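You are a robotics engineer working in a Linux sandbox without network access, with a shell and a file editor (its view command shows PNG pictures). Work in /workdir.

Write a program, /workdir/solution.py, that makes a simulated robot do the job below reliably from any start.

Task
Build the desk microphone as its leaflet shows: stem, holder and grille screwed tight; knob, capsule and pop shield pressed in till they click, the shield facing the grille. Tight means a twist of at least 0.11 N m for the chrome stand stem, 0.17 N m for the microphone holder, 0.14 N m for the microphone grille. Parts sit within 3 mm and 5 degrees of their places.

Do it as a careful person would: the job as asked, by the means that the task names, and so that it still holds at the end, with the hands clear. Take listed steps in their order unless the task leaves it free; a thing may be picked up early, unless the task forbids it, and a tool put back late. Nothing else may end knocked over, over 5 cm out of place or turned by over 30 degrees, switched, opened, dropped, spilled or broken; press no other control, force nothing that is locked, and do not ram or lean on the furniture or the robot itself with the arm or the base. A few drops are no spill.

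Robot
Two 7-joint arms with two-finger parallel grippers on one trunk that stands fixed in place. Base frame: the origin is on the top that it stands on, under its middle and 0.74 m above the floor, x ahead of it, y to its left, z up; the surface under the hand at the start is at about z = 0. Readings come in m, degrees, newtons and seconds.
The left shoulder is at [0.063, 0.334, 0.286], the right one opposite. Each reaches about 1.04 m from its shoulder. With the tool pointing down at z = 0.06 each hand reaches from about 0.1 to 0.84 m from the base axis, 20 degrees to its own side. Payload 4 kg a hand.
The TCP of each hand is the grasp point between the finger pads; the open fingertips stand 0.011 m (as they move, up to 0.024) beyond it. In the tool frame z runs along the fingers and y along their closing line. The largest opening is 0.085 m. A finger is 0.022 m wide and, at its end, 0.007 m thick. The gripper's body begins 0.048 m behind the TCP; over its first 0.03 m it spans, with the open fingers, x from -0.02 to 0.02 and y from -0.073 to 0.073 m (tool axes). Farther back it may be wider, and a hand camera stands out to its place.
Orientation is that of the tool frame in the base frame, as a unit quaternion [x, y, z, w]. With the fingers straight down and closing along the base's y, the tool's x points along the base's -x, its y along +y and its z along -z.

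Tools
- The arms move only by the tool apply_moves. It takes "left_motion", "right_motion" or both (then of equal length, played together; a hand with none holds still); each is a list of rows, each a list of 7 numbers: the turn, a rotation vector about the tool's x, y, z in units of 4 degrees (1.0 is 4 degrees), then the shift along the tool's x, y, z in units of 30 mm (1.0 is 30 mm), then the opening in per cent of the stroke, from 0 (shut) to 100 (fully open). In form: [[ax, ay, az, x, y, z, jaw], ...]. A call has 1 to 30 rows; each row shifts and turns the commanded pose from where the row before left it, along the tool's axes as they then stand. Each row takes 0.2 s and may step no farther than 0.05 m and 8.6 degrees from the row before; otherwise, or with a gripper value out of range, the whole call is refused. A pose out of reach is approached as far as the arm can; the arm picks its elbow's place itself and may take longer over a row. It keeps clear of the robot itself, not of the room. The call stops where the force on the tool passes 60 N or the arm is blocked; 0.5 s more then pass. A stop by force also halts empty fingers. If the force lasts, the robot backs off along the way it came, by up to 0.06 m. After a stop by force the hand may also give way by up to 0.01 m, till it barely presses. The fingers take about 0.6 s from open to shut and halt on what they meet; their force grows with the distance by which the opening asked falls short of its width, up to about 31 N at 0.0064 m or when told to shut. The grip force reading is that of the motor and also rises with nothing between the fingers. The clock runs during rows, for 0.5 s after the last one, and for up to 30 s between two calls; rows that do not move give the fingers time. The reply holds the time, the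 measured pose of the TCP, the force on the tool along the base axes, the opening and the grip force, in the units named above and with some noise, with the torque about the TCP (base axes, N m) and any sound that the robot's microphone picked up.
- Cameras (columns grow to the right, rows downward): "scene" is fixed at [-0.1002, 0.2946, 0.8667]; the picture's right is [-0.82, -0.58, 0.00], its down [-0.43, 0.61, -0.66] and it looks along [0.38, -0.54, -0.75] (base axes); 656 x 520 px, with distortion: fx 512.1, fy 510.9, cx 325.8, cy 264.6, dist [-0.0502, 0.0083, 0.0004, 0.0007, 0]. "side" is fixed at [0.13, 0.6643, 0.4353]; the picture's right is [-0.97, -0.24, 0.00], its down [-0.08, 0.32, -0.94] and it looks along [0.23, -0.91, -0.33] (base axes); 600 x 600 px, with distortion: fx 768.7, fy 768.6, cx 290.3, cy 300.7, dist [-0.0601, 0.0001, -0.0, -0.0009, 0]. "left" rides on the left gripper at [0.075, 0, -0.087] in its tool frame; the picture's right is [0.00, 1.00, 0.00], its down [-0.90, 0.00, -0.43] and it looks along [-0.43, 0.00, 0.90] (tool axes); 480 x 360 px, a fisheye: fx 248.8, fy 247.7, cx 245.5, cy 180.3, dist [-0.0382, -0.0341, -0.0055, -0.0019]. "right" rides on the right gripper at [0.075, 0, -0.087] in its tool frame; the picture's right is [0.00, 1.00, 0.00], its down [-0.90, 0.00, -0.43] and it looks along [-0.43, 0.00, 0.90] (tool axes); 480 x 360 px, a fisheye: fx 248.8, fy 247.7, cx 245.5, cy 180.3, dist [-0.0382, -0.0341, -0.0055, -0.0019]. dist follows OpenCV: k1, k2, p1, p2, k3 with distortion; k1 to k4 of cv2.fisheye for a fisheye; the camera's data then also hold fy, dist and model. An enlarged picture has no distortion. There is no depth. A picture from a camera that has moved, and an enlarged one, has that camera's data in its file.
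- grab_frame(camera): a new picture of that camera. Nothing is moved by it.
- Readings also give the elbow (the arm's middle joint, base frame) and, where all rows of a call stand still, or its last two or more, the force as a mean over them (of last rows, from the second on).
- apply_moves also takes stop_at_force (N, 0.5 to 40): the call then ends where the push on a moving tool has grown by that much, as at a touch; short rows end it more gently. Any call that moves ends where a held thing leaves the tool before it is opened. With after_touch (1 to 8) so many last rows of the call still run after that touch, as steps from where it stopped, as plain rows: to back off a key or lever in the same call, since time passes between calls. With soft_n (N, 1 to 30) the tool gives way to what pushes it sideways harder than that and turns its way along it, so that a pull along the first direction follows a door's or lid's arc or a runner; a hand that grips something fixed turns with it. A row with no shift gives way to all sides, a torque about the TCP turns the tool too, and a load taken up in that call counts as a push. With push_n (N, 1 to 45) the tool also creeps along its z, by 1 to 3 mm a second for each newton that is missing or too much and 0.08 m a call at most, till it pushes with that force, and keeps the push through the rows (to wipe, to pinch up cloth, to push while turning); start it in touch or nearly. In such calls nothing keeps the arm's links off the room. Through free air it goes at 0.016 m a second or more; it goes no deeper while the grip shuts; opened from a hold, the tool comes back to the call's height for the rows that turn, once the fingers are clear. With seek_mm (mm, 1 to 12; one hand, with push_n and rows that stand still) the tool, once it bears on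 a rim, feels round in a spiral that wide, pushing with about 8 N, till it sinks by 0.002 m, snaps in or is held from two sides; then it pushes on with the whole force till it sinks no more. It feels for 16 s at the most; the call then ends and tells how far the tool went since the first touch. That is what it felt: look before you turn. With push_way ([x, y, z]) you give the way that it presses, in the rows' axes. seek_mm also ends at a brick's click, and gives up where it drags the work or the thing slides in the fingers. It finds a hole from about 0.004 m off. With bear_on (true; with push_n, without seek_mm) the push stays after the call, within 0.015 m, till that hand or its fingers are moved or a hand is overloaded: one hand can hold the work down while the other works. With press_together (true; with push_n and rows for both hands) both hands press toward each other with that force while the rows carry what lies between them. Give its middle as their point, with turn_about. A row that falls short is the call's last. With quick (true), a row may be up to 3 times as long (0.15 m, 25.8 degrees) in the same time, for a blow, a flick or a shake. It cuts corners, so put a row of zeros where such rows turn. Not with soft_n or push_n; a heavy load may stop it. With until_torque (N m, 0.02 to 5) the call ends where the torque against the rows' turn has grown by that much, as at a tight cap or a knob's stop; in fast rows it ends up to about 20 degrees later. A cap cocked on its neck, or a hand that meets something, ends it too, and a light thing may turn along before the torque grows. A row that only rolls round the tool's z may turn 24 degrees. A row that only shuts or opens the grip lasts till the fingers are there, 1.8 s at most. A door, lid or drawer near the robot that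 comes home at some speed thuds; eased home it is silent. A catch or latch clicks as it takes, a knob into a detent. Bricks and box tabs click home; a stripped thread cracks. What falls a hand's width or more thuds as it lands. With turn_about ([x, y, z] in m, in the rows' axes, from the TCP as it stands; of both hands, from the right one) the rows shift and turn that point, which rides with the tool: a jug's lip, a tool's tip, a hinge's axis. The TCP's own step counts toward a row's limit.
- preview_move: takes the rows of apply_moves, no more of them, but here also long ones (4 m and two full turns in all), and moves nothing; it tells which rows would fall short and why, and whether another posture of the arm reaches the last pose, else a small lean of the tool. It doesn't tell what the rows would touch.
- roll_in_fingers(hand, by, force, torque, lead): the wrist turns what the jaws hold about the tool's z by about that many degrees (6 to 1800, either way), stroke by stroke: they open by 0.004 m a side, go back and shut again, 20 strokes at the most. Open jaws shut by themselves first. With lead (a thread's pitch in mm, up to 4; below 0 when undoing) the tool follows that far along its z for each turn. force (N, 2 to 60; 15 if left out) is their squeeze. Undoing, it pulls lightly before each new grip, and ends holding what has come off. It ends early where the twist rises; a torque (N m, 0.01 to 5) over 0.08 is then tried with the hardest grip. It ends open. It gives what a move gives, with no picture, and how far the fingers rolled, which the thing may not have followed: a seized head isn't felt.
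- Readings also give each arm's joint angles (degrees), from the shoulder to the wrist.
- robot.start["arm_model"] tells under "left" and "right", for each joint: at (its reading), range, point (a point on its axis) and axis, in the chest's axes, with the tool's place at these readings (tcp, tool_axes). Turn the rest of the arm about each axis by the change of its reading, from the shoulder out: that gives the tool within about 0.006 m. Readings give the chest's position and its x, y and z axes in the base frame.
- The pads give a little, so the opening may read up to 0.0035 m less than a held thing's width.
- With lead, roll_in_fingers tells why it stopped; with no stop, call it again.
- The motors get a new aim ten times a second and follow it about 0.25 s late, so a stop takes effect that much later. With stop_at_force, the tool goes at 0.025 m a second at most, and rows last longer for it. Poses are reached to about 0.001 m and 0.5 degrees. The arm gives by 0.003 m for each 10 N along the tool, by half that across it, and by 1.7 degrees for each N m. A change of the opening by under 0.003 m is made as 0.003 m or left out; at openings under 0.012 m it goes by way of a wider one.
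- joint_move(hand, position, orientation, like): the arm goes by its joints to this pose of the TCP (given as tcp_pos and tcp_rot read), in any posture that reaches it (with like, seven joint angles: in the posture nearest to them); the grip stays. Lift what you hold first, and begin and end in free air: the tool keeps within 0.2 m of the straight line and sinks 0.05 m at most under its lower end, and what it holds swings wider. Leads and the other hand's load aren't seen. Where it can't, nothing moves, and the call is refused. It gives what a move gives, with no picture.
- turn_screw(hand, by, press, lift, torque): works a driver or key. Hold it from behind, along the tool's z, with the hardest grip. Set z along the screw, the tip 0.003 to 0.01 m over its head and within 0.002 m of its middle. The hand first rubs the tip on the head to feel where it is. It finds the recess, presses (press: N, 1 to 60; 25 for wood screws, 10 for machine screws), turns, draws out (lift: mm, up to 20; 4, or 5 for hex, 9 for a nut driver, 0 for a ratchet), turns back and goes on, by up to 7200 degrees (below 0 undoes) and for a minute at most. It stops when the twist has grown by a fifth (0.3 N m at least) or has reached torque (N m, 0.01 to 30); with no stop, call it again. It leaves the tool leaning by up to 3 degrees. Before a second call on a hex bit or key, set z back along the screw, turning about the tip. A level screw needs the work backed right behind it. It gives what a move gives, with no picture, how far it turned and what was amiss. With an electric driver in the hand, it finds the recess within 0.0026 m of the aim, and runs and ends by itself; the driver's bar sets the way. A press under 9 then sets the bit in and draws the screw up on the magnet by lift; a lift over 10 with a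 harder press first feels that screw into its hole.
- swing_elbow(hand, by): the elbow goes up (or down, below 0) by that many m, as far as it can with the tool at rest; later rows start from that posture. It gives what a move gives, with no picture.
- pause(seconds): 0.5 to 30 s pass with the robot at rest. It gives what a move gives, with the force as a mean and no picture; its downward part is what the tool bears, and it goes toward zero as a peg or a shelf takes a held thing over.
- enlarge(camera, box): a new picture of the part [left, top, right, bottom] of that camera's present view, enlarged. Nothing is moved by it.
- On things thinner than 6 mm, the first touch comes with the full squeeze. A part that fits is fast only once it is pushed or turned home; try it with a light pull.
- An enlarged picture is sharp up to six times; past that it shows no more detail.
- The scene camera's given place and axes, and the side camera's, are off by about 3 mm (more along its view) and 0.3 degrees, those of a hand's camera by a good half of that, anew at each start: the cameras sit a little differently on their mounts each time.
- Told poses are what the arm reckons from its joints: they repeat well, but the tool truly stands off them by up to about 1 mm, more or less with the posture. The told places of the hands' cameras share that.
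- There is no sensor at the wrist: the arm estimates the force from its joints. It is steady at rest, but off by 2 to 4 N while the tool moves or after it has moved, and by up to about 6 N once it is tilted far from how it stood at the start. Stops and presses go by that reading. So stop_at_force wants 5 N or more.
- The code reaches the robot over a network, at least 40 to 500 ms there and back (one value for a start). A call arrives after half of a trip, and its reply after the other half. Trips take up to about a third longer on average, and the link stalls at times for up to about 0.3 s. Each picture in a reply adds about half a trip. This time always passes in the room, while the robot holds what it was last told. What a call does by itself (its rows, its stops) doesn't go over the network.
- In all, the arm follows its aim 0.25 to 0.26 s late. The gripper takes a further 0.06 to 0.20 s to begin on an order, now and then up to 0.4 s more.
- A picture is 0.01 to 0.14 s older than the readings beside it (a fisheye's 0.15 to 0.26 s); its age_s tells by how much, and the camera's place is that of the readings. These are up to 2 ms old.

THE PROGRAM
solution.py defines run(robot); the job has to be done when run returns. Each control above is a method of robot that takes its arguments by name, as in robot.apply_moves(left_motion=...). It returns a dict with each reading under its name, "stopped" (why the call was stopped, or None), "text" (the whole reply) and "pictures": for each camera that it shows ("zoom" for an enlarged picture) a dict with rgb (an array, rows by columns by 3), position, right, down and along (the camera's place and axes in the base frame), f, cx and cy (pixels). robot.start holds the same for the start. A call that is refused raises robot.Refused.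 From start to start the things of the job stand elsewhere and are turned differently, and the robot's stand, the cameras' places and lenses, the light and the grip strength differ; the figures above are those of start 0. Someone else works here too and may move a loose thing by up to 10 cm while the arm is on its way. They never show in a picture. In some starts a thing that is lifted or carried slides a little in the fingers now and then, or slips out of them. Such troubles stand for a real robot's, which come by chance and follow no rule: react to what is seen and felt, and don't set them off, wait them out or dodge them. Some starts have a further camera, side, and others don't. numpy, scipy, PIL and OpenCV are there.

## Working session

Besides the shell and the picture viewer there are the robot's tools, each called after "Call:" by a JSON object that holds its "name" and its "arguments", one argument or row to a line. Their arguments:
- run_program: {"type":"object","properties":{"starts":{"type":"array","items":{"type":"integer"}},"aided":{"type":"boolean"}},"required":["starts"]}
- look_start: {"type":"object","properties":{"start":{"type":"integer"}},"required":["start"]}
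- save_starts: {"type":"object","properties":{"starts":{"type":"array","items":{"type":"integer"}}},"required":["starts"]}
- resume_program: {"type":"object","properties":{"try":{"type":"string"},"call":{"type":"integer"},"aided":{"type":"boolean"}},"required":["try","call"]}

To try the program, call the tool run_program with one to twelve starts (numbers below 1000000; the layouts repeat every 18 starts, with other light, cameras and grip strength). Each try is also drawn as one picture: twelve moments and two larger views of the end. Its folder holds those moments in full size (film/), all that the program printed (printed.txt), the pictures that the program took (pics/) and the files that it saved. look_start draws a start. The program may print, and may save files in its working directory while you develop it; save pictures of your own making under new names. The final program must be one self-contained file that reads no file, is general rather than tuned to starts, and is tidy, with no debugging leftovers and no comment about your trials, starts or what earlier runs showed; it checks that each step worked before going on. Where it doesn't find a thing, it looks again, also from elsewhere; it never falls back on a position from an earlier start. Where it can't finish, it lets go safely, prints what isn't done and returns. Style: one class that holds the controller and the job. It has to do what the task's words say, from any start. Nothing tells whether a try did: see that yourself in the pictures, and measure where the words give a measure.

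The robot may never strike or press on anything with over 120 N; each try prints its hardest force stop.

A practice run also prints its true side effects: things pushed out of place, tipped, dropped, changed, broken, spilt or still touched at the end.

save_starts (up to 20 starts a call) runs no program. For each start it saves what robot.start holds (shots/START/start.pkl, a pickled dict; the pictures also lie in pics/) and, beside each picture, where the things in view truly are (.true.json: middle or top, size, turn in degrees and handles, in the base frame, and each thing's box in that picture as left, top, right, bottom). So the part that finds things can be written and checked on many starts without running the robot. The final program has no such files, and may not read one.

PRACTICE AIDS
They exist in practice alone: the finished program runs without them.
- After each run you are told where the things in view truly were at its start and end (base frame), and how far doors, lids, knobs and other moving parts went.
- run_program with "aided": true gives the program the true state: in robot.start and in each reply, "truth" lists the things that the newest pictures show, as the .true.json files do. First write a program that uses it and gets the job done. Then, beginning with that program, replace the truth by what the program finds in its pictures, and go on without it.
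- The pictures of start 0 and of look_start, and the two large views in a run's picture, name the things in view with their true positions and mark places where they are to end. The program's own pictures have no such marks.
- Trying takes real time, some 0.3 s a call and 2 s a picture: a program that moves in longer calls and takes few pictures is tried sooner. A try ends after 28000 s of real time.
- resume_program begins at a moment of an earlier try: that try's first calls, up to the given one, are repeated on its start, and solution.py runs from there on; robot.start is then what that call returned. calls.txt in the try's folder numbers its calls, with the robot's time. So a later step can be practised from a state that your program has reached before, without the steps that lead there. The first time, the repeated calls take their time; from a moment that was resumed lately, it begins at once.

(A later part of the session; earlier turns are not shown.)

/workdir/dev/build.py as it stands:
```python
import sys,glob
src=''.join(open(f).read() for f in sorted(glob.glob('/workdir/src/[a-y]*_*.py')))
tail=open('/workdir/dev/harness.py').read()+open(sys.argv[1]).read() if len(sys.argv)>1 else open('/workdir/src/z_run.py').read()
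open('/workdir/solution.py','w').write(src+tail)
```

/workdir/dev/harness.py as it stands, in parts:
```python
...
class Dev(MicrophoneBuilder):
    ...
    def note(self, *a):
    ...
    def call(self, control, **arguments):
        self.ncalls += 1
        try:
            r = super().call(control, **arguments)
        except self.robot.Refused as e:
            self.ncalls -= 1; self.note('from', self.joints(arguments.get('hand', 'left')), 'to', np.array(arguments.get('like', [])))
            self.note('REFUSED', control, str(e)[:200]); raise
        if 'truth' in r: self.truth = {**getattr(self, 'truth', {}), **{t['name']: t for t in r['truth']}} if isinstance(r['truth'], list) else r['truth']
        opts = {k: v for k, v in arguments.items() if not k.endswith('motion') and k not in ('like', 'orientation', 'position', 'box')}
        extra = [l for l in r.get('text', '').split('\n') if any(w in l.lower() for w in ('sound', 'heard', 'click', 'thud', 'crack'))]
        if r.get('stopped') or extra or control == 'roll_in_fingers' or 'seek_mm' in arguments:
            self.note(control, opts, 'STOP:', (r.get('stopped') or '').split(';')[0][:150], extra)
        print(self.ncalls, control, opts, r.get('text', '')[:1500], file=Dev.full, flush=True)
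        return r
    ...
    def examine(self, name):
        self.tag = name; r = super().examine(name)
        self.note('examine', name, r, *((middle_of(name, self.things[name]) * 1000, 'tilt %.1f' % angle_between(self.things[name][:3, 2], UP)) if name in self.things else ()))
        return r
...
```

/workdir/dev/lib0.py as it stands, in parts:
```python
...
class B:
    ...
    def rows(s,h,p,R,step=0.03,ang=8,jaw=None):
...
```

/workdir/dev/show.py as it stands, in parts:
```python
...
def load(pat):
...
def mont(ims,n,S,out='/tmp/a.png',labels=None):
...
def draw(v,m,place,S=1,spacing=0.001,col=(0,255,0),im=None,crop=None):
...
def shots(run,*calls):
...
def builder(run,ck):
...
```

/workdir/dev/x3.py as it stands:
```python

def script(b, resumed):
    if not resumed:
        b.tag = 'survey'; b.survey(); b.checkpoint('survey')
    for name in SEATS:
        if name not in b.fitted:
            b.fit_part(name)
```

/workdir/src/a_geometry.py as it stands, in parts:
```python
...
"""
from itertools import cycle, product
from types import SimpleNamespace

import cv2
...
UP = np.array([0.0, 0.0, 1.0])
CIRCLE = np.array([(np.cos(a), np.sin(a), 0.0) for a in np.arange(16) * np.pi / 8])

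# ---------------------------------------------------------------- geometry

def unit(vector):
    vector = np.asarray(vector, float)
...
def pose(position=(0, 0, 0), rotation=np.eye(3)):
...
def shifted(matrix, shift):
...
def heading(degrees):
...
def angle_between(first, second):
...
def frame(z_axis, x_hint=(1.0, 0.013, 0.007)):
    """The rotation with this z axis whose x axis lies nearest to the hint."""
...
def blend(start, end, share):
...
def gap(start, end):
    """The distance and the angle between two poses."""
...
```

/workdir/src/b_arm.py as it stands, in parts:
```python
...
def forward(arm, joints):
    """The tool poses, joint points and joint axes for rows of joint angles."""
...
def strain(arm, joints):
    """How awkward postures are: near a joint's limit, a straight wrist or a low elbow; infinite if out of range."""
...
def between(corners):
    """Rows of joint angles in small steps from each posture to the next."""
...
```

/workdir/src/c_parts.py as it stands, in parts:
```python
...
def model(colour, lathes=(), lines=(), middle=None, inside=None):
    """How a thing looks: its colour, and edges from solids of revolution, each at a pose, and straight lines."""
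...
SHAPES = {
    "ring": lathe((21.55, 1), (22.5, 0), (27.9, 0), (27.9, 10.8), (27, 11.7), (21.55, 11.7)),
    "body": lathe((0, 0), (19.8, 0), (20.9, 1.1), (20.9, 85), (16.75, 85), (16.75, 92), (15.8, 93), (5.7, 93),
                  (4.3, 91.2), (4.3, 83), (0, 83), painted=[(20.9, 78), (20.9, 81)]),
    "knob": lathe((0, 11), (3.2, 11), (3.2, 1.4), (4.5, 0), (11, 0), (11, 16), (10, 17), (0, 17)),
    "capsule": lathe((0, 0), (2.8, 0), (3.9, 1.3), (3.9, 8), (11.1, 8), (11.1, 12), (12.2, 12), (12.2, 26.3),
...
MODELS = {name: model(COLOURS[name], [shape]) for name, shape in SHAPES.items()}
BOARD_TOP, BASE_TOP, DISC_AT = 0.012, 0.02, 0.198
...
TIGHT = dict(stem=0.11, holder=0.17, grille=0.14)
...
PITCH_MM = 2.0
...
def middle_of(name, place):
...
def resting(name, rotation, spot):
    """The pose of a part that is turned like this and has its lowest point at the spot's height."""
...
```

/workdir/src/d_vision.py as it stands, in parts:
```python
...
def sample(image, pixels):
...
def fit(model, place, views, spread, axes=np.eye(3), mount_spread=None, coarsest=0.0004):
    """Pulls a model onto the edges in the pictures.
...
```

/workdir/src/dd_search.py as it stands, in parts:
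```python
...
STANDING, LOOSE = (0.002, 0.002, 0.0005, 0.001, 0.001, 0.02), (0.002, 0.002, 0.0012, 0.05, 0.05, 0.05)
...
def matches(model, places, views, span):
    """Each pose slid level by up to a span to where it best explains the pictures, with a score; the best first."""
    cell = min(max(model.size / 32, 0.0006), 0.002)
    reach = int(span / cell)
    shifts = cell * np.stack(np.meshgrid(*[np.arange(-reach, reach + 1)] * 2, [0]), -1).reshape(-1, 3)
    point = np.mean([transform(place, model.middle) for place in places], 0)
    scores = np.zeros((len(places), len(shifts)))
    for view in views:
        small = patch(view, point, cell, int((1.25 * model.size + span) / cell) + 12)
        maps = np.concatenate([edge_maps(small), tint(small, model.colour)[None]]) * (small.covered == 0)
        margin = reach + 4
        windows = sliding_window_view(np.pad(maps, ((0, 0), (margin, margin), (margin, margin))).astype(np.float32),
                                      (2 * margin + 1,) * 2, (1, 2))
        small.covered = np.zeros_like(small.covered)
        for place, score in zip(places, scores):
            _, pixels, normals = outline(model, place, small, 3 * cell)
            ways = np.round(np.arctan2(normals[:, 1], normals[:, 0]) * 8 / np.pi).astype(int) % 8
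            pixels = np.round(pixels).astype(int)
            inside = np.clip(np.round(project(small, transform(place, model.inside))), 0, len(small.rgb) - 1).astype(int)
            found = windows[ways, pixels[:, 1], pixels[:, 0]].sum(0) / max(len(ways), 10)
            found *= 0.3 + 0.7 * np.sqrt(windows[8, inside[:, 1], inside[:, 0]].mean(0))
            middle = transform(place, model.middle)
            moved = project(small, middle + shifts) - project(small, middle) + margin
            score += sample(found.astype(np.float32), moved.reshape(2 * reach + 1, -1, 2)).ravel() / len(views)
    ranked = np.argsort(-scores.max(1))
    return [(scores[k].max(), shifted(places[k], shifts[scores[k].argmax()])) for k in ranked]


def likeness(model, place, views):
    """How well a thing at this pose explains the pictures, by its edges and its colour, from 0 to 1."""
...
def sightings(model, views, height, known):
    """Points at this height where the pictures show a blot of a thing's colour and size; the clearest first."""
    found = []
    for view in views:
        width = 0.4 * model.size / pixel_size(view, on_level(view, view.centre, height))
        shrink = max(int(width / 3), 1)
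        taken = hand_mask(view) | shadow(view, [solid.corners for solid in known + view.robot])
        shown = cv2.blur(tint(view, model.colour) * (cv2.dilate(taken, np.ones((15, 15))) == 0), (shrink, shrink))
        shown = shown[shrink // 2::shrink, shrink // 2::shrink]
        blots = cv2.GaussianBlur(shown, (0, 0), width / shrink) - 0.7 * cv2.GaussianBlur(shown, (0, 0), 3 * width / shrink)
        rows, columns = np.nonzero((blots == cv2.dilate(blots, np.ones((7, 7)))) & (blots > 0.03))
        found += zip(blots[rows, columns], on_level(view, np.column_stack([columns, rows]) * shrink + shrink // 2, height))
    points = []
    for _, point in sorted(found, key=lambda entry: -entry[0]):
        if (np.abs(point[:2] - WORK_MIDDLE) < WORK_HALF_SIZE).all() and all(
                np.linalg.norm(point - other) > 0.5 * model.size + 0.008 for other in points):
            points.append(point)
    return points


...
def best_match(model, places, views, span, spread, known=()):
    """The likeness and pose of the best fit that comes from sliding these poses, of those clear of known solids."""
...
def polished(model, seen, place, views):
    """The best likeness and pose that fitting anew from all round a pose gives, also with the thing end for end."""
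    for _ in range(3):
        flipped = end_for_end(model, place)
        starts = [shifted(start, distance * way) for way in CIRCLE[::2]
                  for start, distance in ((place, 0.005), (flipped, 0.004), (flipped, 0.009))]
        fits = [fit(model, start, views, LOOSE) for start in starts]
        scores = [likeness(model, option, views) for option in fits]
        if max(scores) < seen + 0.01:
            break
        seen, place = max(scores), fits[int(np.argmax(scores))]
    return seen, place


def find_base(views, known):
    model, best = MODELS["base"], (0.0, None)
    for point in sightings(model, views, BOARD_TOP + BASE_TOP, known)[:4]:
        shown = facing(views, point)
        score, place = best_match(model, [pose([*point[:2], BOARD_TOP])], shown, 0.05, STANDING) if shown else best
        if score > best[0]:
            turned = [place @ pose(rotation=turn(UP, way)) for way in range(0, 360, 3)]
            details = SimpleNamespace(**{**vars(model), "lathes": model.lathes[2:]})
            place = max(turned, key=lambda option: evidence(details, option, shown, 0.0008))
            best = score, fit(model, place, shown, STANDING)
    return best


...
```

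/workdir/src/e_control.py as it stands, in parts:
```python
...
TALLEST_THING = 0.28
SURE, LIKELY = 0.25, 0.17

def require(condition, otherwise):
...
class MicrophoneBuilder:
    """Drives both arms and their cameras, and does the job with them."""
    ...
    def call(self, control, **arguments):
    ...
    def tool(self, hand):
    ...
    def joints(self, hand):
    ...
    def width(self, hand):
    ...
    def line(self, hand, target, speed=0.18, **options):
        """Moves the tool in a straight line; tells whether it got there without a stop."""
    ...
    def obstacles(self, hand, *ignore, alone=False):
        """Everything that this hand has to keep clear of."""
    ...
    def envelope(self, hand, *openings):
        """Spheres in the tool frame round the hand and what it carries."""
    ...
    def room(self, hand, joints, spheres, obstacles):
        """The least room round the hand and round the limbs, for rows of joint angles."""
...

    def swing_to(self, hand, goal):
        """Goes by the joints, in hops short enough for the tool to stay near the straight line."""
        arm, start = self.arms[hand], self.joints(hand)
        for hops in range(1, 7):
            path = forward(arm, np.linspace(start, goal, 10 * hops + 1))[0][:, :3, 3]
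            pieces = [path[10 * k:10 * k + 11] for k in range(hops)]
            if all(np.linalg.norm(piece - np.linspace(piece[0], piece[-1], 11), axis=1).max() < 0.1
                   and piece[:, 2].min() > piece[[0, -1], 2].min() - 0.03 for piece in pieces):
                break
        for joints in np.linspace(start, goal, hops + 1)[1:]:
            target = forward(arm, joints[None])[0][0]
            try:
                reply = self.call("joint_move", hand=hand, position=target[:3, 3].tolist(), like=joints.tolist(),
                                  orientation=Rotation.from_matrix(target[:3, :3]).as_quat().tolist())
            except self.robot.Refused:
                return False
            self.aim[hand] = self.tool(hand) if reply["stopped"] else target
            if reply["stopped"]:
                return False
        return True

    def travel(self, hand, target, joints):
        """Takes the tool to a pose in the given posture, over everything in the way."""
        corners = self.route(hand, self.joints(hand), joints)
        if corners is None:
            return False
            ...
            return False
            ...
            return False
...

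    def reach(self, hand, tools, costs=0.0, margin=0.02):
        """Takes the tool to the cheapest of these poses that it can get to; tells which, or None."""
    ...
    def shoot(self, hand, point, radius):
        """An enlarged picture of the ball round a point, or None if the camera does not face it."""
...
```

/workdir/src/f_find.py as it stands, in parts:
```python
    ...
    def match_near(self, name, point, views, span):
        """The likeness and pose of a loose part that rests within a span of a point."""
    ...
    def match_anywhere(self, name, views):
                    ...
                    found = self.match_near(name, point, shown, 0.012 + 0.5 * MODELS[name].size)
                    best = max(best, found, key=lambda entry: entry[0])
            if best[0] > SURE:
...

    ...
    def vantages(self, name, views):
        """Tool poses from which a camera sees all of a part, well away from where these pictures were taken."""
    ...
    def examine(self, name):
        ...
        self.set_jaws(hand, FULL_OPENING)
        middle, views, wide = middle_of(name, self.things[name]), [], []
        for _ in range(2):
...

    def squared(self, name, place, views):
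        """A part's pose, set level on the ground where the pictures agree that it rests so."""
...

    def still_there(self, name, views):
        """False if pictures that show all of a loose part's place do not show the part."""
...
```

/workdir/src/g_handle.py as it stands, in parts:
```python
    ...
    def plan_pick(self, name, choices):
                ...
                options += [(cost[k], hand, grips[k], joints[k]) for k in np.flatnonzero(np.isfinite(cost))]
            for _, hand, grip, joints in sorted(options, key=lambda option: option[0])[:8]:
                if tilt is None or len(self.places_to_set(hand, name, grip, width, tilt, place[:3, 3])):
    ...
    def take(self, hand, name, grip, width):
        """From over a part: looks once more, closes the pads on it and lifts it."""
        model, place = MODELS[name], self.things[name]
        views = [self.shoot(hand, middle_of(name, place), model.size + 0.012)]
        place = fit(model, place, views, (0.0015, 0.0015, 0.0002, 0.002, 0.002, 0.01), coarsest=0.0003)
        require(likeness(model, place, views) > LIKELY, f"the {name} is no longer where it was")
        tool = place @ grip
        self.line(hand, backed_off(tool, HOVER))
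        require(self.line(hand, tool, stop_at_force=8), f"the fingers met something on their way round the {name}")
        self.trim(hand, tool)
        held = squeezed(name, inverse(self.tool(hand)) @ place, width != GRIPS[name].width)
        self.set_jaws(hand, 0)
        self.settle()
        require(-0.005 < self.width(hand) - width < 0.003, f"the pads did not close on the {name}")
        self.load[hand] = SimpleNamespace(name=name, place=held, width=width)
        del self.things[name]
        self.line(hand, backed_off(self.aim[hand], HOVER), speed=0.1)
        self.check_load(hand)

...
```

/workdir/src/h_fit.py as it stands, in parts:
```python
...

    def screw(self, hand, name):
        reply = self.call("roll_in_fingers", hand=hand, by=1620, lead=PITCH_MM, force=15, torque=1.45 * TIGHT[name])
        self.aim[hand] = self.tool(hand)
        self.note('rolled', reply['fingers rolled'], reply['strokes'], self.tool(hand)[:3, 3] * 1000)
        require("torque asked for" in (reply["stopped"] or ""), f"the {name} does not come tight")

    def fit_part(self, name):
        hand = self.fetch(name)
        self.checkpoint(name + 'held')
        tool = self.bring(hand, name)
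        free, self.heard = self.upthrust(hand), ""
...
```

```bash
cd /workdir; tail -1 runs/012_start6/calls.txt; echo /workdir/runs/012_start6/ck_knob.pkl > dev/resume.txt; cat > dev/x4.py <<'E'

def script(b, resumed):
    hand='right'; arm=b.arms[hand]; rng=np.random.default_rng(1); rows=[]; b.jaws[hand]=0
    def go(J,tag=''):
        T=forward(arm,np.array([J],float))[0][0]; a=b.joints(hand)
        try:
            r=MicrophoneBuilder.call(b,'joint_move',hand=hand,position=T[:3,3].tolist(),like=list(map(float,J)),orientation=Rotation.from_matrix(T[:3,:3]).as_quat().tolist()); ok=1
        except b.robot.Refused as e: ok=0
        if tag: b.note(tag,ok,a.round(),'->',np.round(J),b.width(hand))
        rows.append((a,np.array(J,float),ok,b.joints(hand))); return ok
    A=b.joints(hand); B=np.array([8.14,19.84,-12.43,95.61,-52.68,26.14,-43.63])
    for hops in (1,2,4,8):
        if all(go(q,f'hops {hops}') for q in np.linspace(b.joints(hand),B,hops+1)[1:]): break
    n=0
    while n<110:
        a=b.joints(hand); J=a+rng.normal(size=7)*[15,10,12,12,45,35,45]
        if not np.isfinite(strain(arm,J)) or abs(J[2])>60 or J[1]<12 or (abs(J[5])>50 and rng.random()<0.8): continue
        T=forward(arm,between([a,J]))[0]
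        if T[:,2,3].min()<0.34 or T[:,0,3].max()>0.7 or T[:,0,3].min()<0.25 or abs(T[:,1,3]+0.2).max()>0.45 or T[-1,2,2]>-0.3: continue
        if min(r.min() for r in b.room(hand,between([a,J]),b.envelope(hand),b.obstacles(hand)))<0.03: continue
        go(J,''); n+=1
    pickle.dump((rows,vars(arm)),open('moves.pkl','wb'))
E
python3 dev/build.py dev/x4.py
```

```text
145 277.7 s joint_move
```

Call:
{"name": "resume_program", "arguments": {
  "try": "012_start6",
  "call": 145
}}

```text
start 6: the program ran to its end; ended at 577 s after 113 calls; force stops 0; side effects: mic stem is still touched; picture: runs/015_start6/film.png
truly, at the start (base frame, m): teal microphone body middle [0.127, 0.0, 0.021], turned -94.0 degrees; orange channel ring middle [0.129, -0.132, 0.006], turned -17.0 degrees; chrome stand stem middle [0.21, 0.145, 0.021], turned 31.0 degrees; microphone holder middle [0.25, 0.242, 0.035], turned -126.0 degrees; gold capsule middle [0.314, -0.211, 0.026], turned -19.0 degrees; microphone grille middle [0.309, -0.325, 0.033], turned 166.0 degrees; orange gain knob middle [0.258, -0.262, 0.021], turned 45.0 degrees; pop shield middle [0.377, -0.282, 0.129], turned -90.0 degrees; microphone leaflet middle [0.594, -0.062, 0.133], turned -89.0 degrees; microphone base middle [0.335, -0.05, 0.028], turned -90.0 degrees; microphone board middle [0.32, -0.05, 0.013], turned -90.0 degrees
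truly, at the end (base frame, m): teal microphone body middle [0.127, 0.0, 0.021], turned -94.0 degrees; orange channel ring middle [0.129, -0.132, 0.006], turned -17.0 degrees; chrome stand stem middle [0.267, 0.245, 0.415], turned -83.0 degrees; microphone holder middle [0.25, 0.242, 0.035], turned -126.0 degrees; gold capsule middle [0.314, -0.211, 0.026], turned -19.0 degrees; microphone grille middle [0.309, -0.326, 0.033], turned 166.0 degrees; orange gain knob middle [0.295, -0.102, 0.043], turned 89.0 degrees; pop shield middle [0.378, -0.279, 0.129], turned -89.0 degrees
```

```bash
cd /workdir; cat runs/015*/log.txt; cat > /tmp/v6.py <<'E'
import sys; sys.path.insert(0,'/workdir/dev')
from show import *
np.set_printoptions(precision=0)
rows,arm=pickle.load(open(glob.glob('/workdir/runs/015*/moves.pkl')[0],'rb')); arm=SimpleNamespace(**arm); F={}
for a,J,ok,e in rows:
    T=forward(arm,np.linspace(a,J,41))[0]; P=T[:,:3,3]; g=T[:,2,:3]; z=T[:,:3,2]; S=np.array([blend(T[0],T[-1],k/40) for k in range(41)]); tilt=np.array([angle_between(x,-UP) for x in z])
    ab=lambda X,y:np.array([angle_between(x,y) for x in X])
    f=dict(dev=np.linalg.norm(P-S[:,:3,3],axis=1).max()*100,sink=(P[[0,-1],2].min()-P[:,2].min())*100,slerp=max(gap(t,s)[1] for t,s in zip(T,S)),gslerp=max(angle_between(t[2,:3],s[2,:3]) for t,s in zip(T,S)),
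      dg=angle_between(g[0],g[-1]),gover=ab(g,g[0]).max()-angle_between(g[0],g[-1]),gmin=np.minimum(ab(g,g[0]),ab(g,g[-1])).max(),dz=angle_between(z[0],z[-1]),zover=ab(z,z[0]).max()-angle_between(z[0],z[-1]),tiltover=tilt.max()-tilt[[0,-1]].max(),tiltunder=tilt[[0,-1]].min()-tilt.min(),rot=gap(T[0],T[-1])[1],j6=abs(np.linspace(a[5],J[5],41)).min(),dj=abs(J-a).max())
    for k,v in f.items(): F.setdefault(k,[]).append(v)
    if not ok: print(a,J)
ok=np.array([r[2] for r in rows],bool); print(ok.sum(),len(ok))
for k,v in F.items(): v=np.array(v); print(k,'ok',np.percentile(v[ok],[0,50,90,100]),'ref',np.percentile(v[~ok],[0,10,50,100]))
E
python3 /tmp/v6.py
```

```text
[110 276s] hops 1 0 [  32.   21.  -24.   96. -103.  -15.  -12.] -> [  8.  20. -12.  96. -53.  26. -44.] 0.0187
[110 278s] hops 2 1 [  32.   21.  -24.   96. -103.  -15.  -12.] -> [ 20.  20. -18.  96. -78.   6. -28.] 0.0187
[110 280s] hops 2 1 [ 19.  21. -19.  96. -78.   5. -27.] -> [  8.  20. -12.  96. -53.  26. -44.] 0.0187
[  32.   21.  -24.   96. -103.  -15.  -12.] [  8.  20. -12.  96. -53.  26. -44.]
[ -1.  15. -37. 101. -62.  -3.  29.] [  13.   27.  -37.  107. -122.   19.   28.]
[ -1.  15. -37. 101. -62.  -3.  29.] [ -4.  14. -24. 108. -96.  20.  64.]
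[ 12.  21. -33. 106.  87.  -2. -51.] [  8.  13. -34. 111.  10. -10. -56.]
[  34.   18.  -11.  107.  108.    8. -116.] [ 38.  15.  10.  93. 107. -12. -69.]
[ 14.  32. -41.  89. 135.  -8.  56.] [  7.  21. -29. 104. 108.  14.   7.]
[ 33.  17. -27.  99. 156.  -1.  77.] [ 13.  21.  -8. 101.  82. -37.  85.]
[ 38.  14.   2. 102.  96. -28.  80.] [ 32.  13.   5. 120. -27. -19. 121.]
[  44.   19.  -11.   85. -106.  -30. -139.] [ 44.  23. -10.  96. -33.  -8. -96.]
[  36.   12.  -29.   93. -108.  -49.  -32.] [ 38.  12. -20.  97. -85.   7. -51.]
[  26.   13.  -14.   97. -126.   -9.  -94.] [  30.   18.   -9.  109. -104.   25. -126.]
[  22.   12.  -31.  106. -134.  -16. -116.] [  -6.   20.  -51.  102.  -69.   -2. -100.]
[  14.   16.  -30.   90. -121.   -5.  -75.] [  6.  17. -17.  99. -49.  10. -61.]
[ 19.  31. -33.  86. -76. -16. -75.] [  24.   33.  -18.   85.  -61.   14. -144.]
[   7.   17.  -33.  100.  -60.    2. -106.] [ -4.  27. -31. 102. -84.  28. -40.]
[   7.   17.  -33.  100.  -60.    2. -106.] [  8.  20. -27. 106. -61. -10. -44.]
[   7.   17.  -33.  100.  -60.    2. -106.] [ -0.  15. -33. 107. -45.  -2. -39.]
[  21.   12.  -39.  109. -123.  -17. -164.] [  25.   15.  -29.  105.  -86.   11. -164.]
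[  21.   12.  -39.  109. -123.  -17. -164.] [  33.   21.  -24.   99.  -98.  -65. -165.]
94 113
dev ok [ 0.  1.  3. 18.] ref [0. 1. 2. 7.]
sink ok [0. 0. 0. 4.] ref [0. 0. 0. 5.]
slerp ok [ 0.  2.  4. 34.] ref [ 1.  2.  4. 13.]
gslerp ok [ 0.  1.  4. 22.] ref [ 1.  1.  4. 13.]
dg ok [  0.  31.  64. 125.] ref [ 6. 14. 54. 97.]
gover ok [0. 0. 0. 3.] ref [0. 0. 0. 0.]
gmin ok [ 2. 16. 32. 63.] ref [ 5.  8. 27. 51.]
dz ok [ 3. 16. 34. 45.] ref [ 6.  9. 18. 54.]
zover ok [ 0.  0.  0. 27.] ref [0. 0. 0. 4.]
tiltover ok [0. 0. 0. 3.] ref [ 0.  0.  0. 11.]
tiltunder ok [ 0.  0.  2. 17.] ref [ 0.  0.  0. 10.]
rot ok [  6.  39.  77. 148.] ref [ 10.  29.  62. 118.]
j6 ok [ 0.  8. 34. 46.] ref [ 0.  0.  0. 19.]
dj ok [ 13.  36.  66. 125.] ref [ 35.  36.  62. 122.]
```

```bash
cd /workdir; cat > /tmp/v4.py <<'E'
import sys,time; sys.path.insert(0,'/workdir/dev')
from show import *
V=[v for v in shots('012_start6') if v.tag=='stem']; print([v.call for v in V]); V=[V[0],V[2]]; b=builder('012_start6','knob'); m=MODELS['stem']
mid=middle_of('stem',b.things['stem']); t=time.time(); print(mid,b.things['board'])
sc,q=b.match_near('stem',mid,V,0.018); print(sc,middle_of('stem',q)); sc,q=polished(m,sc,q,V); print(sc,q[:3,2],middle_of('stem',q),time.time()-t)
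ims=[draw(v,m,q,S=2) for v in V]
for sg in (1,-1):
    p=fit(m,resting('stem',frame(sg*heading(121),UP),np.array([.21,.145,.0115])),V,LOOSE); print(likeness(m,p,V),middle_of('stem',p),p[:3,2])
    if sg==1 or likeness(m,p,V)>best[0]: best=likeness(m,p,V),p
ims+=[draw(v,m,best[1],S=2) for v in V]
mont(ims,4,420)
E
python3 /tmp/v4.py
```

```text
[114, 115, 118, 119, 130, 143]
[0.209 0.146 0.02 ] [[ 1.     0.002  0.     0.322]
 [-0.002  1.     0.    -0.05 ]
 [ 0.    -0.     1.     0.   ]
 [ 0.     0.     0.     1.   ]]
0.3242135858388152 [0.209 0.146 0.016]
0.34457019385745136 [ 0.496 -0.866 -0.068] [0.207 0.144 0.014] 3.694180965423584
0.25883926441625366 [0.209 0.146 0.021] [-0.516  0.856 -0.039]
0.4854389341410438 [0.21  0.144 0.021] [ 0.521 -0.853  0.004]
```

View /tmp/a.png

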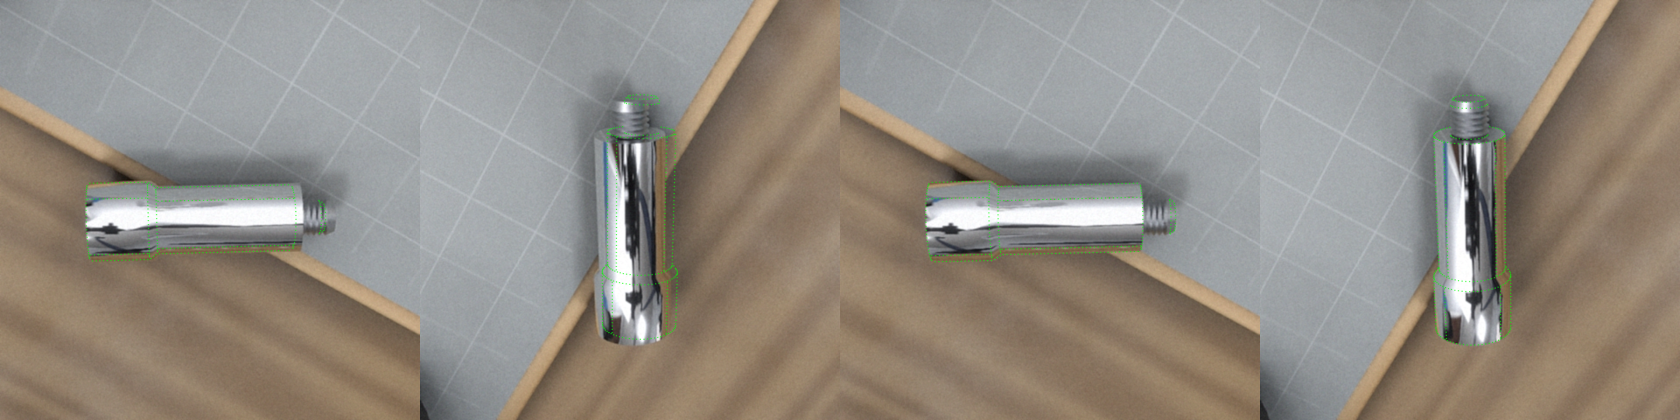

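```bash
cd /workdir; python3 - <<'E'
p='src/dd_search.py'; s=open(p).read()
s=s.replace('''        starts = [shifted(start, distance * way) for way in CIRCLE[::2]
                  for start, distance in ((place, 0.005), (flipped, 0.004), (flipped, 0.009))]
''','''        starts = [shifted(start, distance * way) for way in CIRCLE[::2]
                  for start, distance in ((place, 0.005), (flipped, 0.004), (flipped, 0.009))]
        starts += [shifted(place, distance * unit(view.place[:3, 3] - place[:3, 3]))
                   for view in views for distance in (-0.012, -0.006, 0.006, 0.012)]
''')
open(p,'w').write(s)
p='src/f_find.py'; s=open(p).read()
old=s[s.index('        middle, views, wide = middle_of(name, self.things[name]), [], []'):s.index('    def squared(')]
new='''        model, place = MODELS[name], self.things[name]
        middle, seen, views, wide = middle_of(name, place), 0.0, [], []
        while len(views) < (3 if LIKELY < seen < CERTAIN else 2) and self.reach(hand, *self.vantages(name, views)) is not None:
            views.append(self.shoot(hand, middle, model.size + 0.02))
            wide.append(self.shoot(hand, middle, 0.16))
            if len(views) > 1:
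                place = fit(model, place, views, LOOSE)
                seen, place = max((likeness(model, place, views), place), self.match_near(name, middle, views, 0.018), key=score)
                seen, place = polished(model, seen, place, views)
        require(len(views) > 1, f"no camera can get near the {name}")
        self.seen = seen
        if seen > SURE:
            self.things[name] = self.squared(name, place, views)
        return seen > SURE and all(self.still_there(other, wide) for other in SHAPES if other != name)

'''
s=s.replace(old,new).replace('key=lambda entry: entry[0]','key=score')
open(p,'w').write(s)
for f in ('dd_search','g_handle'):
    p=f'src/{f}.py'; s=open(p).read(); s=s.replace('key=lambda entry: entry[0]','key=score').replace('key=lambda option: option[0]','key=score'); open(p,'w').write(s)
p='src/a_geometry.py'; s=open(p).read()
s=s.replace('from itertools import cycle, product\n','from itertools import cycle, product\nfrom operator import itemgetter\n').replace('''

# ---------------------------------------------------------------- geometry''','''score = itemgetter(0)


# ---------------------------------------------------------------- geometry''')
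open(p,'w').write(s)
p='src/dd_search.py'; s=open(p).read()
s=s.replace("for place, score in zip(places, scores):","for place, total in zip(places, scores):").replace("            score += sample(found","            total += sample(found")
s=s.replace("        score, place = best_match(model, [pose([*point[:2], BOARD_TOP])]","        seen, place = best_match(model, [pose([*point[:2], BOARD_TOP])]").replace("if score > best[0]:","if seen > best[0]:").replace("best = score, fit(","best = seen, fit(")
s=s.replace("for _, point in sorted(found, key=lambda entry: -entry[0]):","for _, point in sorted(found, key=score, reverse=True):")
open(p,'w').write(s)

p='src/e_control.py'; s=open(p).read()
s=s.replace("SURE, LIKELY = 0.25, 0.17","CERTAIN, SURE, LIKELY = 0.4, 0.25, 0.17")
old=s[s.index('    def swing_to('):s.index('    def travel(')]
new='''    def swing_to(self, hand, goal):
        """Goes by the joints, in hops short enough for the tool to stay near the straight line."""
        arm, start = self.arms[hand], self.joints(hand)
        for hops in range(1, 11):
            path = forward(arm, np.linspace(start, goal, 10 * hops + 1))[0][:, :3, 3]
            pieces = [path[10 * k:10 * k + 11] for k in range(hops)]
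            bulge = max(np.linalg.norm(piece - np.linspace(piece[0], piece[-1], 11), axis=1).max() for piece in pieces)
            sag = max(piece[[0, -1], 2].min() - piece[:, 2].min() for piece in pieces)
            if bulge < (0.012 if self.load[hand] else 0.1) and sag < 0.03:
                break
        return all(self.hop(hand, joints) for joints in np.linspace(start, goal, hops + 1)[1:])

    def hop(self, hand, joints, halvings=3):
        target = forward(self.arms[hand], joints[None])[0][0]
        try:
            stopped = self.call("joint_move", hand=hand, position=target[:3, 3].tolist(), like=joints.tolist(),
                                orientation=Rotation.from_matrix(target[:3, :3]).as_quat().tolist())["stopped"]
        except self.robot.Refused:
            return halvings > 0 and all(self.hop(hand, end, halvings - 1) for end in ((self.joints(hand) + joints) / 2, joints))
        self.aim[hand] = self.tool(hand) if stopped else target
        return not stopped

'''
s=s.replace(old,new); open(p,'w').write(s)

p='src/h_fit.py'; s=open(p).read()
old=s[s.index('    def screw('):s.index('    def fit_part(')]
new='''    def screw(self, hand, name):
        for _ in range(3):
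            reply = self.call("roll_in_fingers", hand=hand, by=720, lead=PITCH_MM, force=15, torque=1.45 * TIGHT[name])
            self.aim[hand] = self.tool(hand)
            self.note('rolled', reply['fingers rolled'], reply['strokes'], self.tool(hand)[:3, 3] * 1000)
            if reply["stopped"]:
                break
        require("torque asked for" in (reply["stopped"] or ""), f"the {name} does not come tight")

'''
s=s.replace(old,new); open(p,'w').write(s)
p='dev/harness.py'; s=open(p).read()
s=s.replace("self.note('examine', name, r,","self.note('examine', name, r, 'seen %.2f' % self.seen,").replace("'position', 'box')","'position', 'box', 'push_way')")
s=s.replace("self.ncalls -= 1; self.note('from', self.joints(arguments.get('hand', 'left')), 'to', np.array(arguments.get('like', [])))","self.ncalls -= 1")
open(p,'w').write(s)
E
grep -n "score" src/*.py | cut -c1-150; python3 /tmp/v4.py | sed -n 7,8p; python3 dev/build.py dev/x3.py
```

```text
src/a_geometry.py:19:score = itemgetter(0)
src/d_vision.py:190:        scores = profiles.ravel()[rows + columns].mean(1) - 0.004 * (((changes - centre) / spread) ** 2).sum(1)
src/d_vision.py:191:        best = changes[np.argsort(-scores)[:12 + int(60 * scale)]]
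src/dd_search.py:55:    """Each pose slid level by up to a span to where it best explains the pictures, with a score; the best first."""
src/dd_search.py:60:    scores = np.zeros((len(places), len(shifts)))
src/dd_search.py:68:        for place, total in zip(places, scores):
src/dd_search.py:78:    ranked = np.argsort(-scores.max(1))
src/dd_search.py:79:    return [(scores[k].max(), shifted(places[k], shifts[scores[k].argmax()])) for k in ranked]
src/dd_search.py:115:    for _, point in sorted(found, key=score, reverse=True):
src/dd_search.py:151:            best = max(best, (likeness(model, place, views), place), key=score)
src/dd_search.py:170:        scores = [likeness(model, option, views) for option in fits]
src/dd_search.py:171:        if max(scores) < seen + 0.01:
src/dd_search.py:173:        seen, place = max(scores), fits[int(np.argmax(scores))]
src/f_find.py:82:                    best = max(best, found, key=score)
src/f_find.py:133:                seen, place = max((likeness(model, place, views), place), self.match_near(name, middle, views, 0.018), key=score)
src/g_handle.py:64:            for _, hand, grip, joints in sorted(options, key=score)[:8]:
src/g_handle.py:112:            best = max(best, (seen, place), key=score)
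0.4833296606289208 [ 0.521 -0.854  0.   ] [0.21  0.144 0.021] 4.567615747451782
0.25883926441625366 [0.209 0.146 0.021] [-0.516  0.856 -0.039]
```

Call:
{"name": "run_program", "arguments": {
  "starts": [8,11,6,17]
}}

```text
start 8: the program ran to its end; ended at 720 s after 349 calls; force stops 0; side effects: mic board is still touched; picture: runs/016_start8/film.png
truly, at the start (base frame, m): teal microphone body middle [0.213, 0.257, 0.059], turned 24.0 degrees; orange channel ring middle [0.202, 0.155, 0.017], turned 84.0 degrees; chrome stand stem middle [0.277, 0.267, 0.022], turned -69.0 degrees; microphone holder middle [0.184, -0.005, 0.023], turned -75.0 degrees; gold capsule middle [0.433, -0.256, 0.026], turned -152.0 degrees; microphone grille middle [0.215, -0.212, 0.032], turned -122.0 degrees; orange gain knob middle [0.286, -0.316, 0.009], turned 148.0 degrees; pop shield middle [0.377, -0.232, 0.129], turned -90.0 degrees; microphone leaflet middle [0.584, -0.029, 0.133], turned -91.0 degrees; microphone base middle [0.335, 0.0, 0.028], turned -90.0 degrees; microphone board middle [0.32, 0.0, 0.013], turned -90.0 degrees; blue shorts middle [0.476, 0.478, 0.034], its own corners (two of the hem, then the upper outer ends) [[0.485, 0.527, 0.001], [0.366, 0.52, 0.001], [0.354, 0.413, 0.004], [0.503, 0.387, 0.003]], the middle of its top edge [0.398, 0.458, 0.001], 18% lying open
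truly, at the end (base frame, m): teal microphone body middle [0.335, 0.001, 0.15], turned -53.0 degrees; orange channel ring middle [0.138, 0.228, 0.006], turned 54.0 degrees; chrome stand stem middle [0.335, 0.001, 0.064], turned 152.0 degrees; microphone holder middle [0.335, 0.001, 0.11], turned -78.0 degrees; gold capsule middle [0.433, -0.256, 0.026], turned -152.0 degrees; microphone grille middle [0.215, -0.211, 0.032], turned -122.0 degrees; orange gain knob middle [0.294, -0.051, 0.043], turned -138.0 degrees; pop shield middle [0.381, -0.229, 0.129], turned -89.0 degrees; microphone board middle [0.32, 0.0, 0.013], turned -90.0 degrees; microphone base middle [0.335, 0.001, 0.028], turned -90.0 degrees; blue shorts middle [0.476, 0.478, 0.034], its own corners (two of the hem, then the upper outer ends) [[0.485, 0.527, 0.001], [0.366, 0.52, 0.001], [0.354, 0.413, 0.004], [0.503, 0.387, 0.003]], the middle of its top edge [0.398, 0.458, 0.001], 18% lying open; microphone leaflet middle [0.584, -0.029, 0.133], turned -91.0 degrees
truly, parts that move: brown box inner wall turns from 90 (shut) to 0 (open) degrees: -0 at the start, -0 to -0 on the way, -0 at the end
RuntimeError: the pads did not close on the ring

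start 11: the program ran to its end; ended at 242 s after 144 calls; force stops 0; side effects: none; picture: runs/016_start11/film.png
truly, at the start (base frame, m): teal microphone body middle [0.183, -0.023, 0.047], turned -134.0 degrees; orange channel ring middle [0.124, 0.069, 0.006], turned 84.0 degrees; chrome stand stem middle [0.337, 0.124, 0.022], turned 81.0 degrees; microphone holder middle [0.236, 0.221, 0.035], turned 71.0 degrees; gold capsule middle [0.317, -0.241, 0.026], turned -90.0 degrees; microphone grille middle [0.227, -0.262, 0.033], turned -167.0 degrees; orange gain knob middle [0.461, -0.244, 0.009], turned 94.0 degrees; pop shield middle [0.377, -0.282, 0.129], turned -90.0 degrees; microphone base middle [0.335, -0.05, 0.028], turned -90.0 degrees; microphone board middle [0.32, -0.05, 0.013], turned -90.0 degrees; microphone leaflet middle [0.6, -0.071, 0.133], turned -90.0 degrees
truly, at the end (base frame, m): teal microphone body middle [0.183, -0.023, 0.047], turned -134.0 degrees; orange channel ring middle [0.124, 0.069, 0.006], turned 84.0 degrees; chrome stand stem middle [0.341, 0.119, 0.022], turned -108.0 degrees; microphone holder middle [0.236, 0.221, 0.035], turned 71.0 degrees; gold capsule middle [0.317, -0.241, 0.026], turned -90.0 degrees; microphone grille middle [0.227, -0.262, 0.033], turned -167.0 degrees; orange gain knob middle [0.295, -0.102, 0.043], turned 49.0 degrees; pop shield middle [0.379, -0.28, 0.129], turned -89.0 degrees; microphone base middle [0.335, -0.05, 0.028], turned -90.0 degrees; microphone board middle [0.32, -0.05, 0.013], turned -90.0 degrees; blue shorts middle [0.476, 0.428, 0.034], its own corners (two of the hem, then the upper outer ends) [[0.485, 0.477, 0.001], [0.366, 0.47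, 0.001], [0.354, 0.363, 0.004], [0.503, 0.337, 0.003]], the middle of its top edge [0.398, 0.408, 0.001], 18% lying open; microphone leaflet middle [0.6, -0.071, 0.133], turned -90.0 degrees
RuntimeError: the stem slipped out of the fingers

start 6: the program ran to its end; ended at 1411 s after 641 calls; force stops 0; side effects: none; picture: runs/016_start6/film.png
truly, at the start (base frame, m): teal microphone body middle [0.127, 0.0, 0.021], turned -94.0 degrees; orange channel ring middle [0.129, -0.132, 0.006], turned -17.0 degrees; chrome stand stem middle [0.21, 0.145, 0.021], turned 31.0 degrees; microphone holder middle [0.25, 0.242, 0.035], turned -126.0 degrees; gold capsule middle [0.314, -0.211, 0.026], turned -19.0 degrees; microphone grille middle [0.309, -0.325, 0.033], turned 166.0 degrees; orange gain knob middle [0.258, -0.262, 0.021], turned 45.0 degrees; pop shield middle [0.377, -0.282, 0.129], turned -90.0 degrees; microphone leaflet middle [0.594, -0.062, 0.133], turned -89.0 degrees; microphone base middle [0.335, -0.05, 0.028], turned -90.0 degrees; microphone board middle [0.32, -0.05, 0.013], turned -90.0 degrees
truly, at the end (base frame, m): teal microphone body middle [0.335, -0.05, 0.15], turned 94.0 degrees; orange channel ring middle [0.335, -0.05, 0.139], turned 56.0 degrees; chrome stand stem middle [0.335, -0.05, 0.064], turned 59.0 degrees; microphone holder middle [0.335, -0.05, 0.11], turned 167.0 degrees; gold capsule middle [0.335, -0.05, 0.202], turned -117.0 degrees; microphone grille middle [0.335, -0.05, 0.214], turned -152.0 degrees; orange gain knob middle [0.295, -0.102, 0.043], turned 88.0 degrees; pop shield middle [0.381, -0.279, 0.129], turned -86.0 degrees; microphone base middle [0.335, -0.05,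 0.028], turned -91.0 degrees; microphone board middle [0.32, -0.05, 0.013], turned -90.0 degrees; microphone leaflet middle [0.594, -0.062, 0.133], turned -89.0 degrees
truly, parts that move: door lever turns from 0 (shut) to 40 (open) degrees: -0 at the start, -0 to -0 on the way, -0 at the end
RuntimeError: the grille does not come tight

start 17: the program ran to its end; ended at 523 s after 247 calls; force stops 0; side effects: none; picture: runs/016_start17/film.png
truly, at the start (base frame, m): teal microphone body middle [0.313, 0.24, 0.059], turned -175.0 degrees; orange channel ring middle [0.225, 0.208, 0.018], turned 39.0 degrees; chrome stand stem middle [0.46, 0.135, 0.01], turned 40.0 degrees; microphone holder middle [0.364, 0.325, 0.035], turned 170.0 degrees; gold capsule middle [0.427, -0.159, 0.026], turned -166.0 degrees; microphone grille middle [0.274, -0.142, 0.033], turned 119.0 degrees; orange gain knob middle [0.291, -0.273, 0.009], turned -97.0 degrees; pop shield middle [0.377, -0.182, 0.129], turned -90.0 degrees; microphone leaflet middle [0.585, 0.05, 0.133], turned -90.0 degrees; microphone base middle [0.335, 0.05, 0.028], turned -90.0 degrees; microphone board middle [0.32, 0.05, 0.013], turned -90.0 degrees; blue shorts middle [0.476, 0.528, 0.034], its own corners (two of the hem, then the upper outer ends) [[0.485, 0.577, 0.001], [0.366, 0.57, 0.001], [0.354, 0.463, 0.004], [0.503, 0.437, 0.003]], the middle of its top edge [0.398, 0.508, 0.001], 18% lying open
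truly, at the end (base frame, m): teal microphone body middle [0.313, 0.24, 0.059], turned -175.0 degrees; orange channel ring middle [0.224, 0.21, 0.018], turned 38.0 degrees; chrome stand stem middle [0.335, 0.05, 0.064], turned 115.0 degrees; microphone holder middle [0.186, 0.144, 0.026], turned -111.0 degrees; gold capsule middle [0.427, -0.159, 0.026], turned -166.0 degrees; microphone grille middle [0.274, -0.142, 0.033], turned 119.0 degrees; orange gain knob middle [0.295, -0.002, 0.043], turned -32.0 degrees; pop shield middle [0.381, -0.179, 0.129], turned -89.0 degrees; microphone base middle [0.335, 0.05, 0.028], turned -90.0 degrees; microphone board middle [0.32, 0.05, 0.013], turned -90.0 degrees; microphone leaflet middle [0.585, 0.05, 0.133], turned -90.0 degrees
RuntimeError: the holder does not come tight
```

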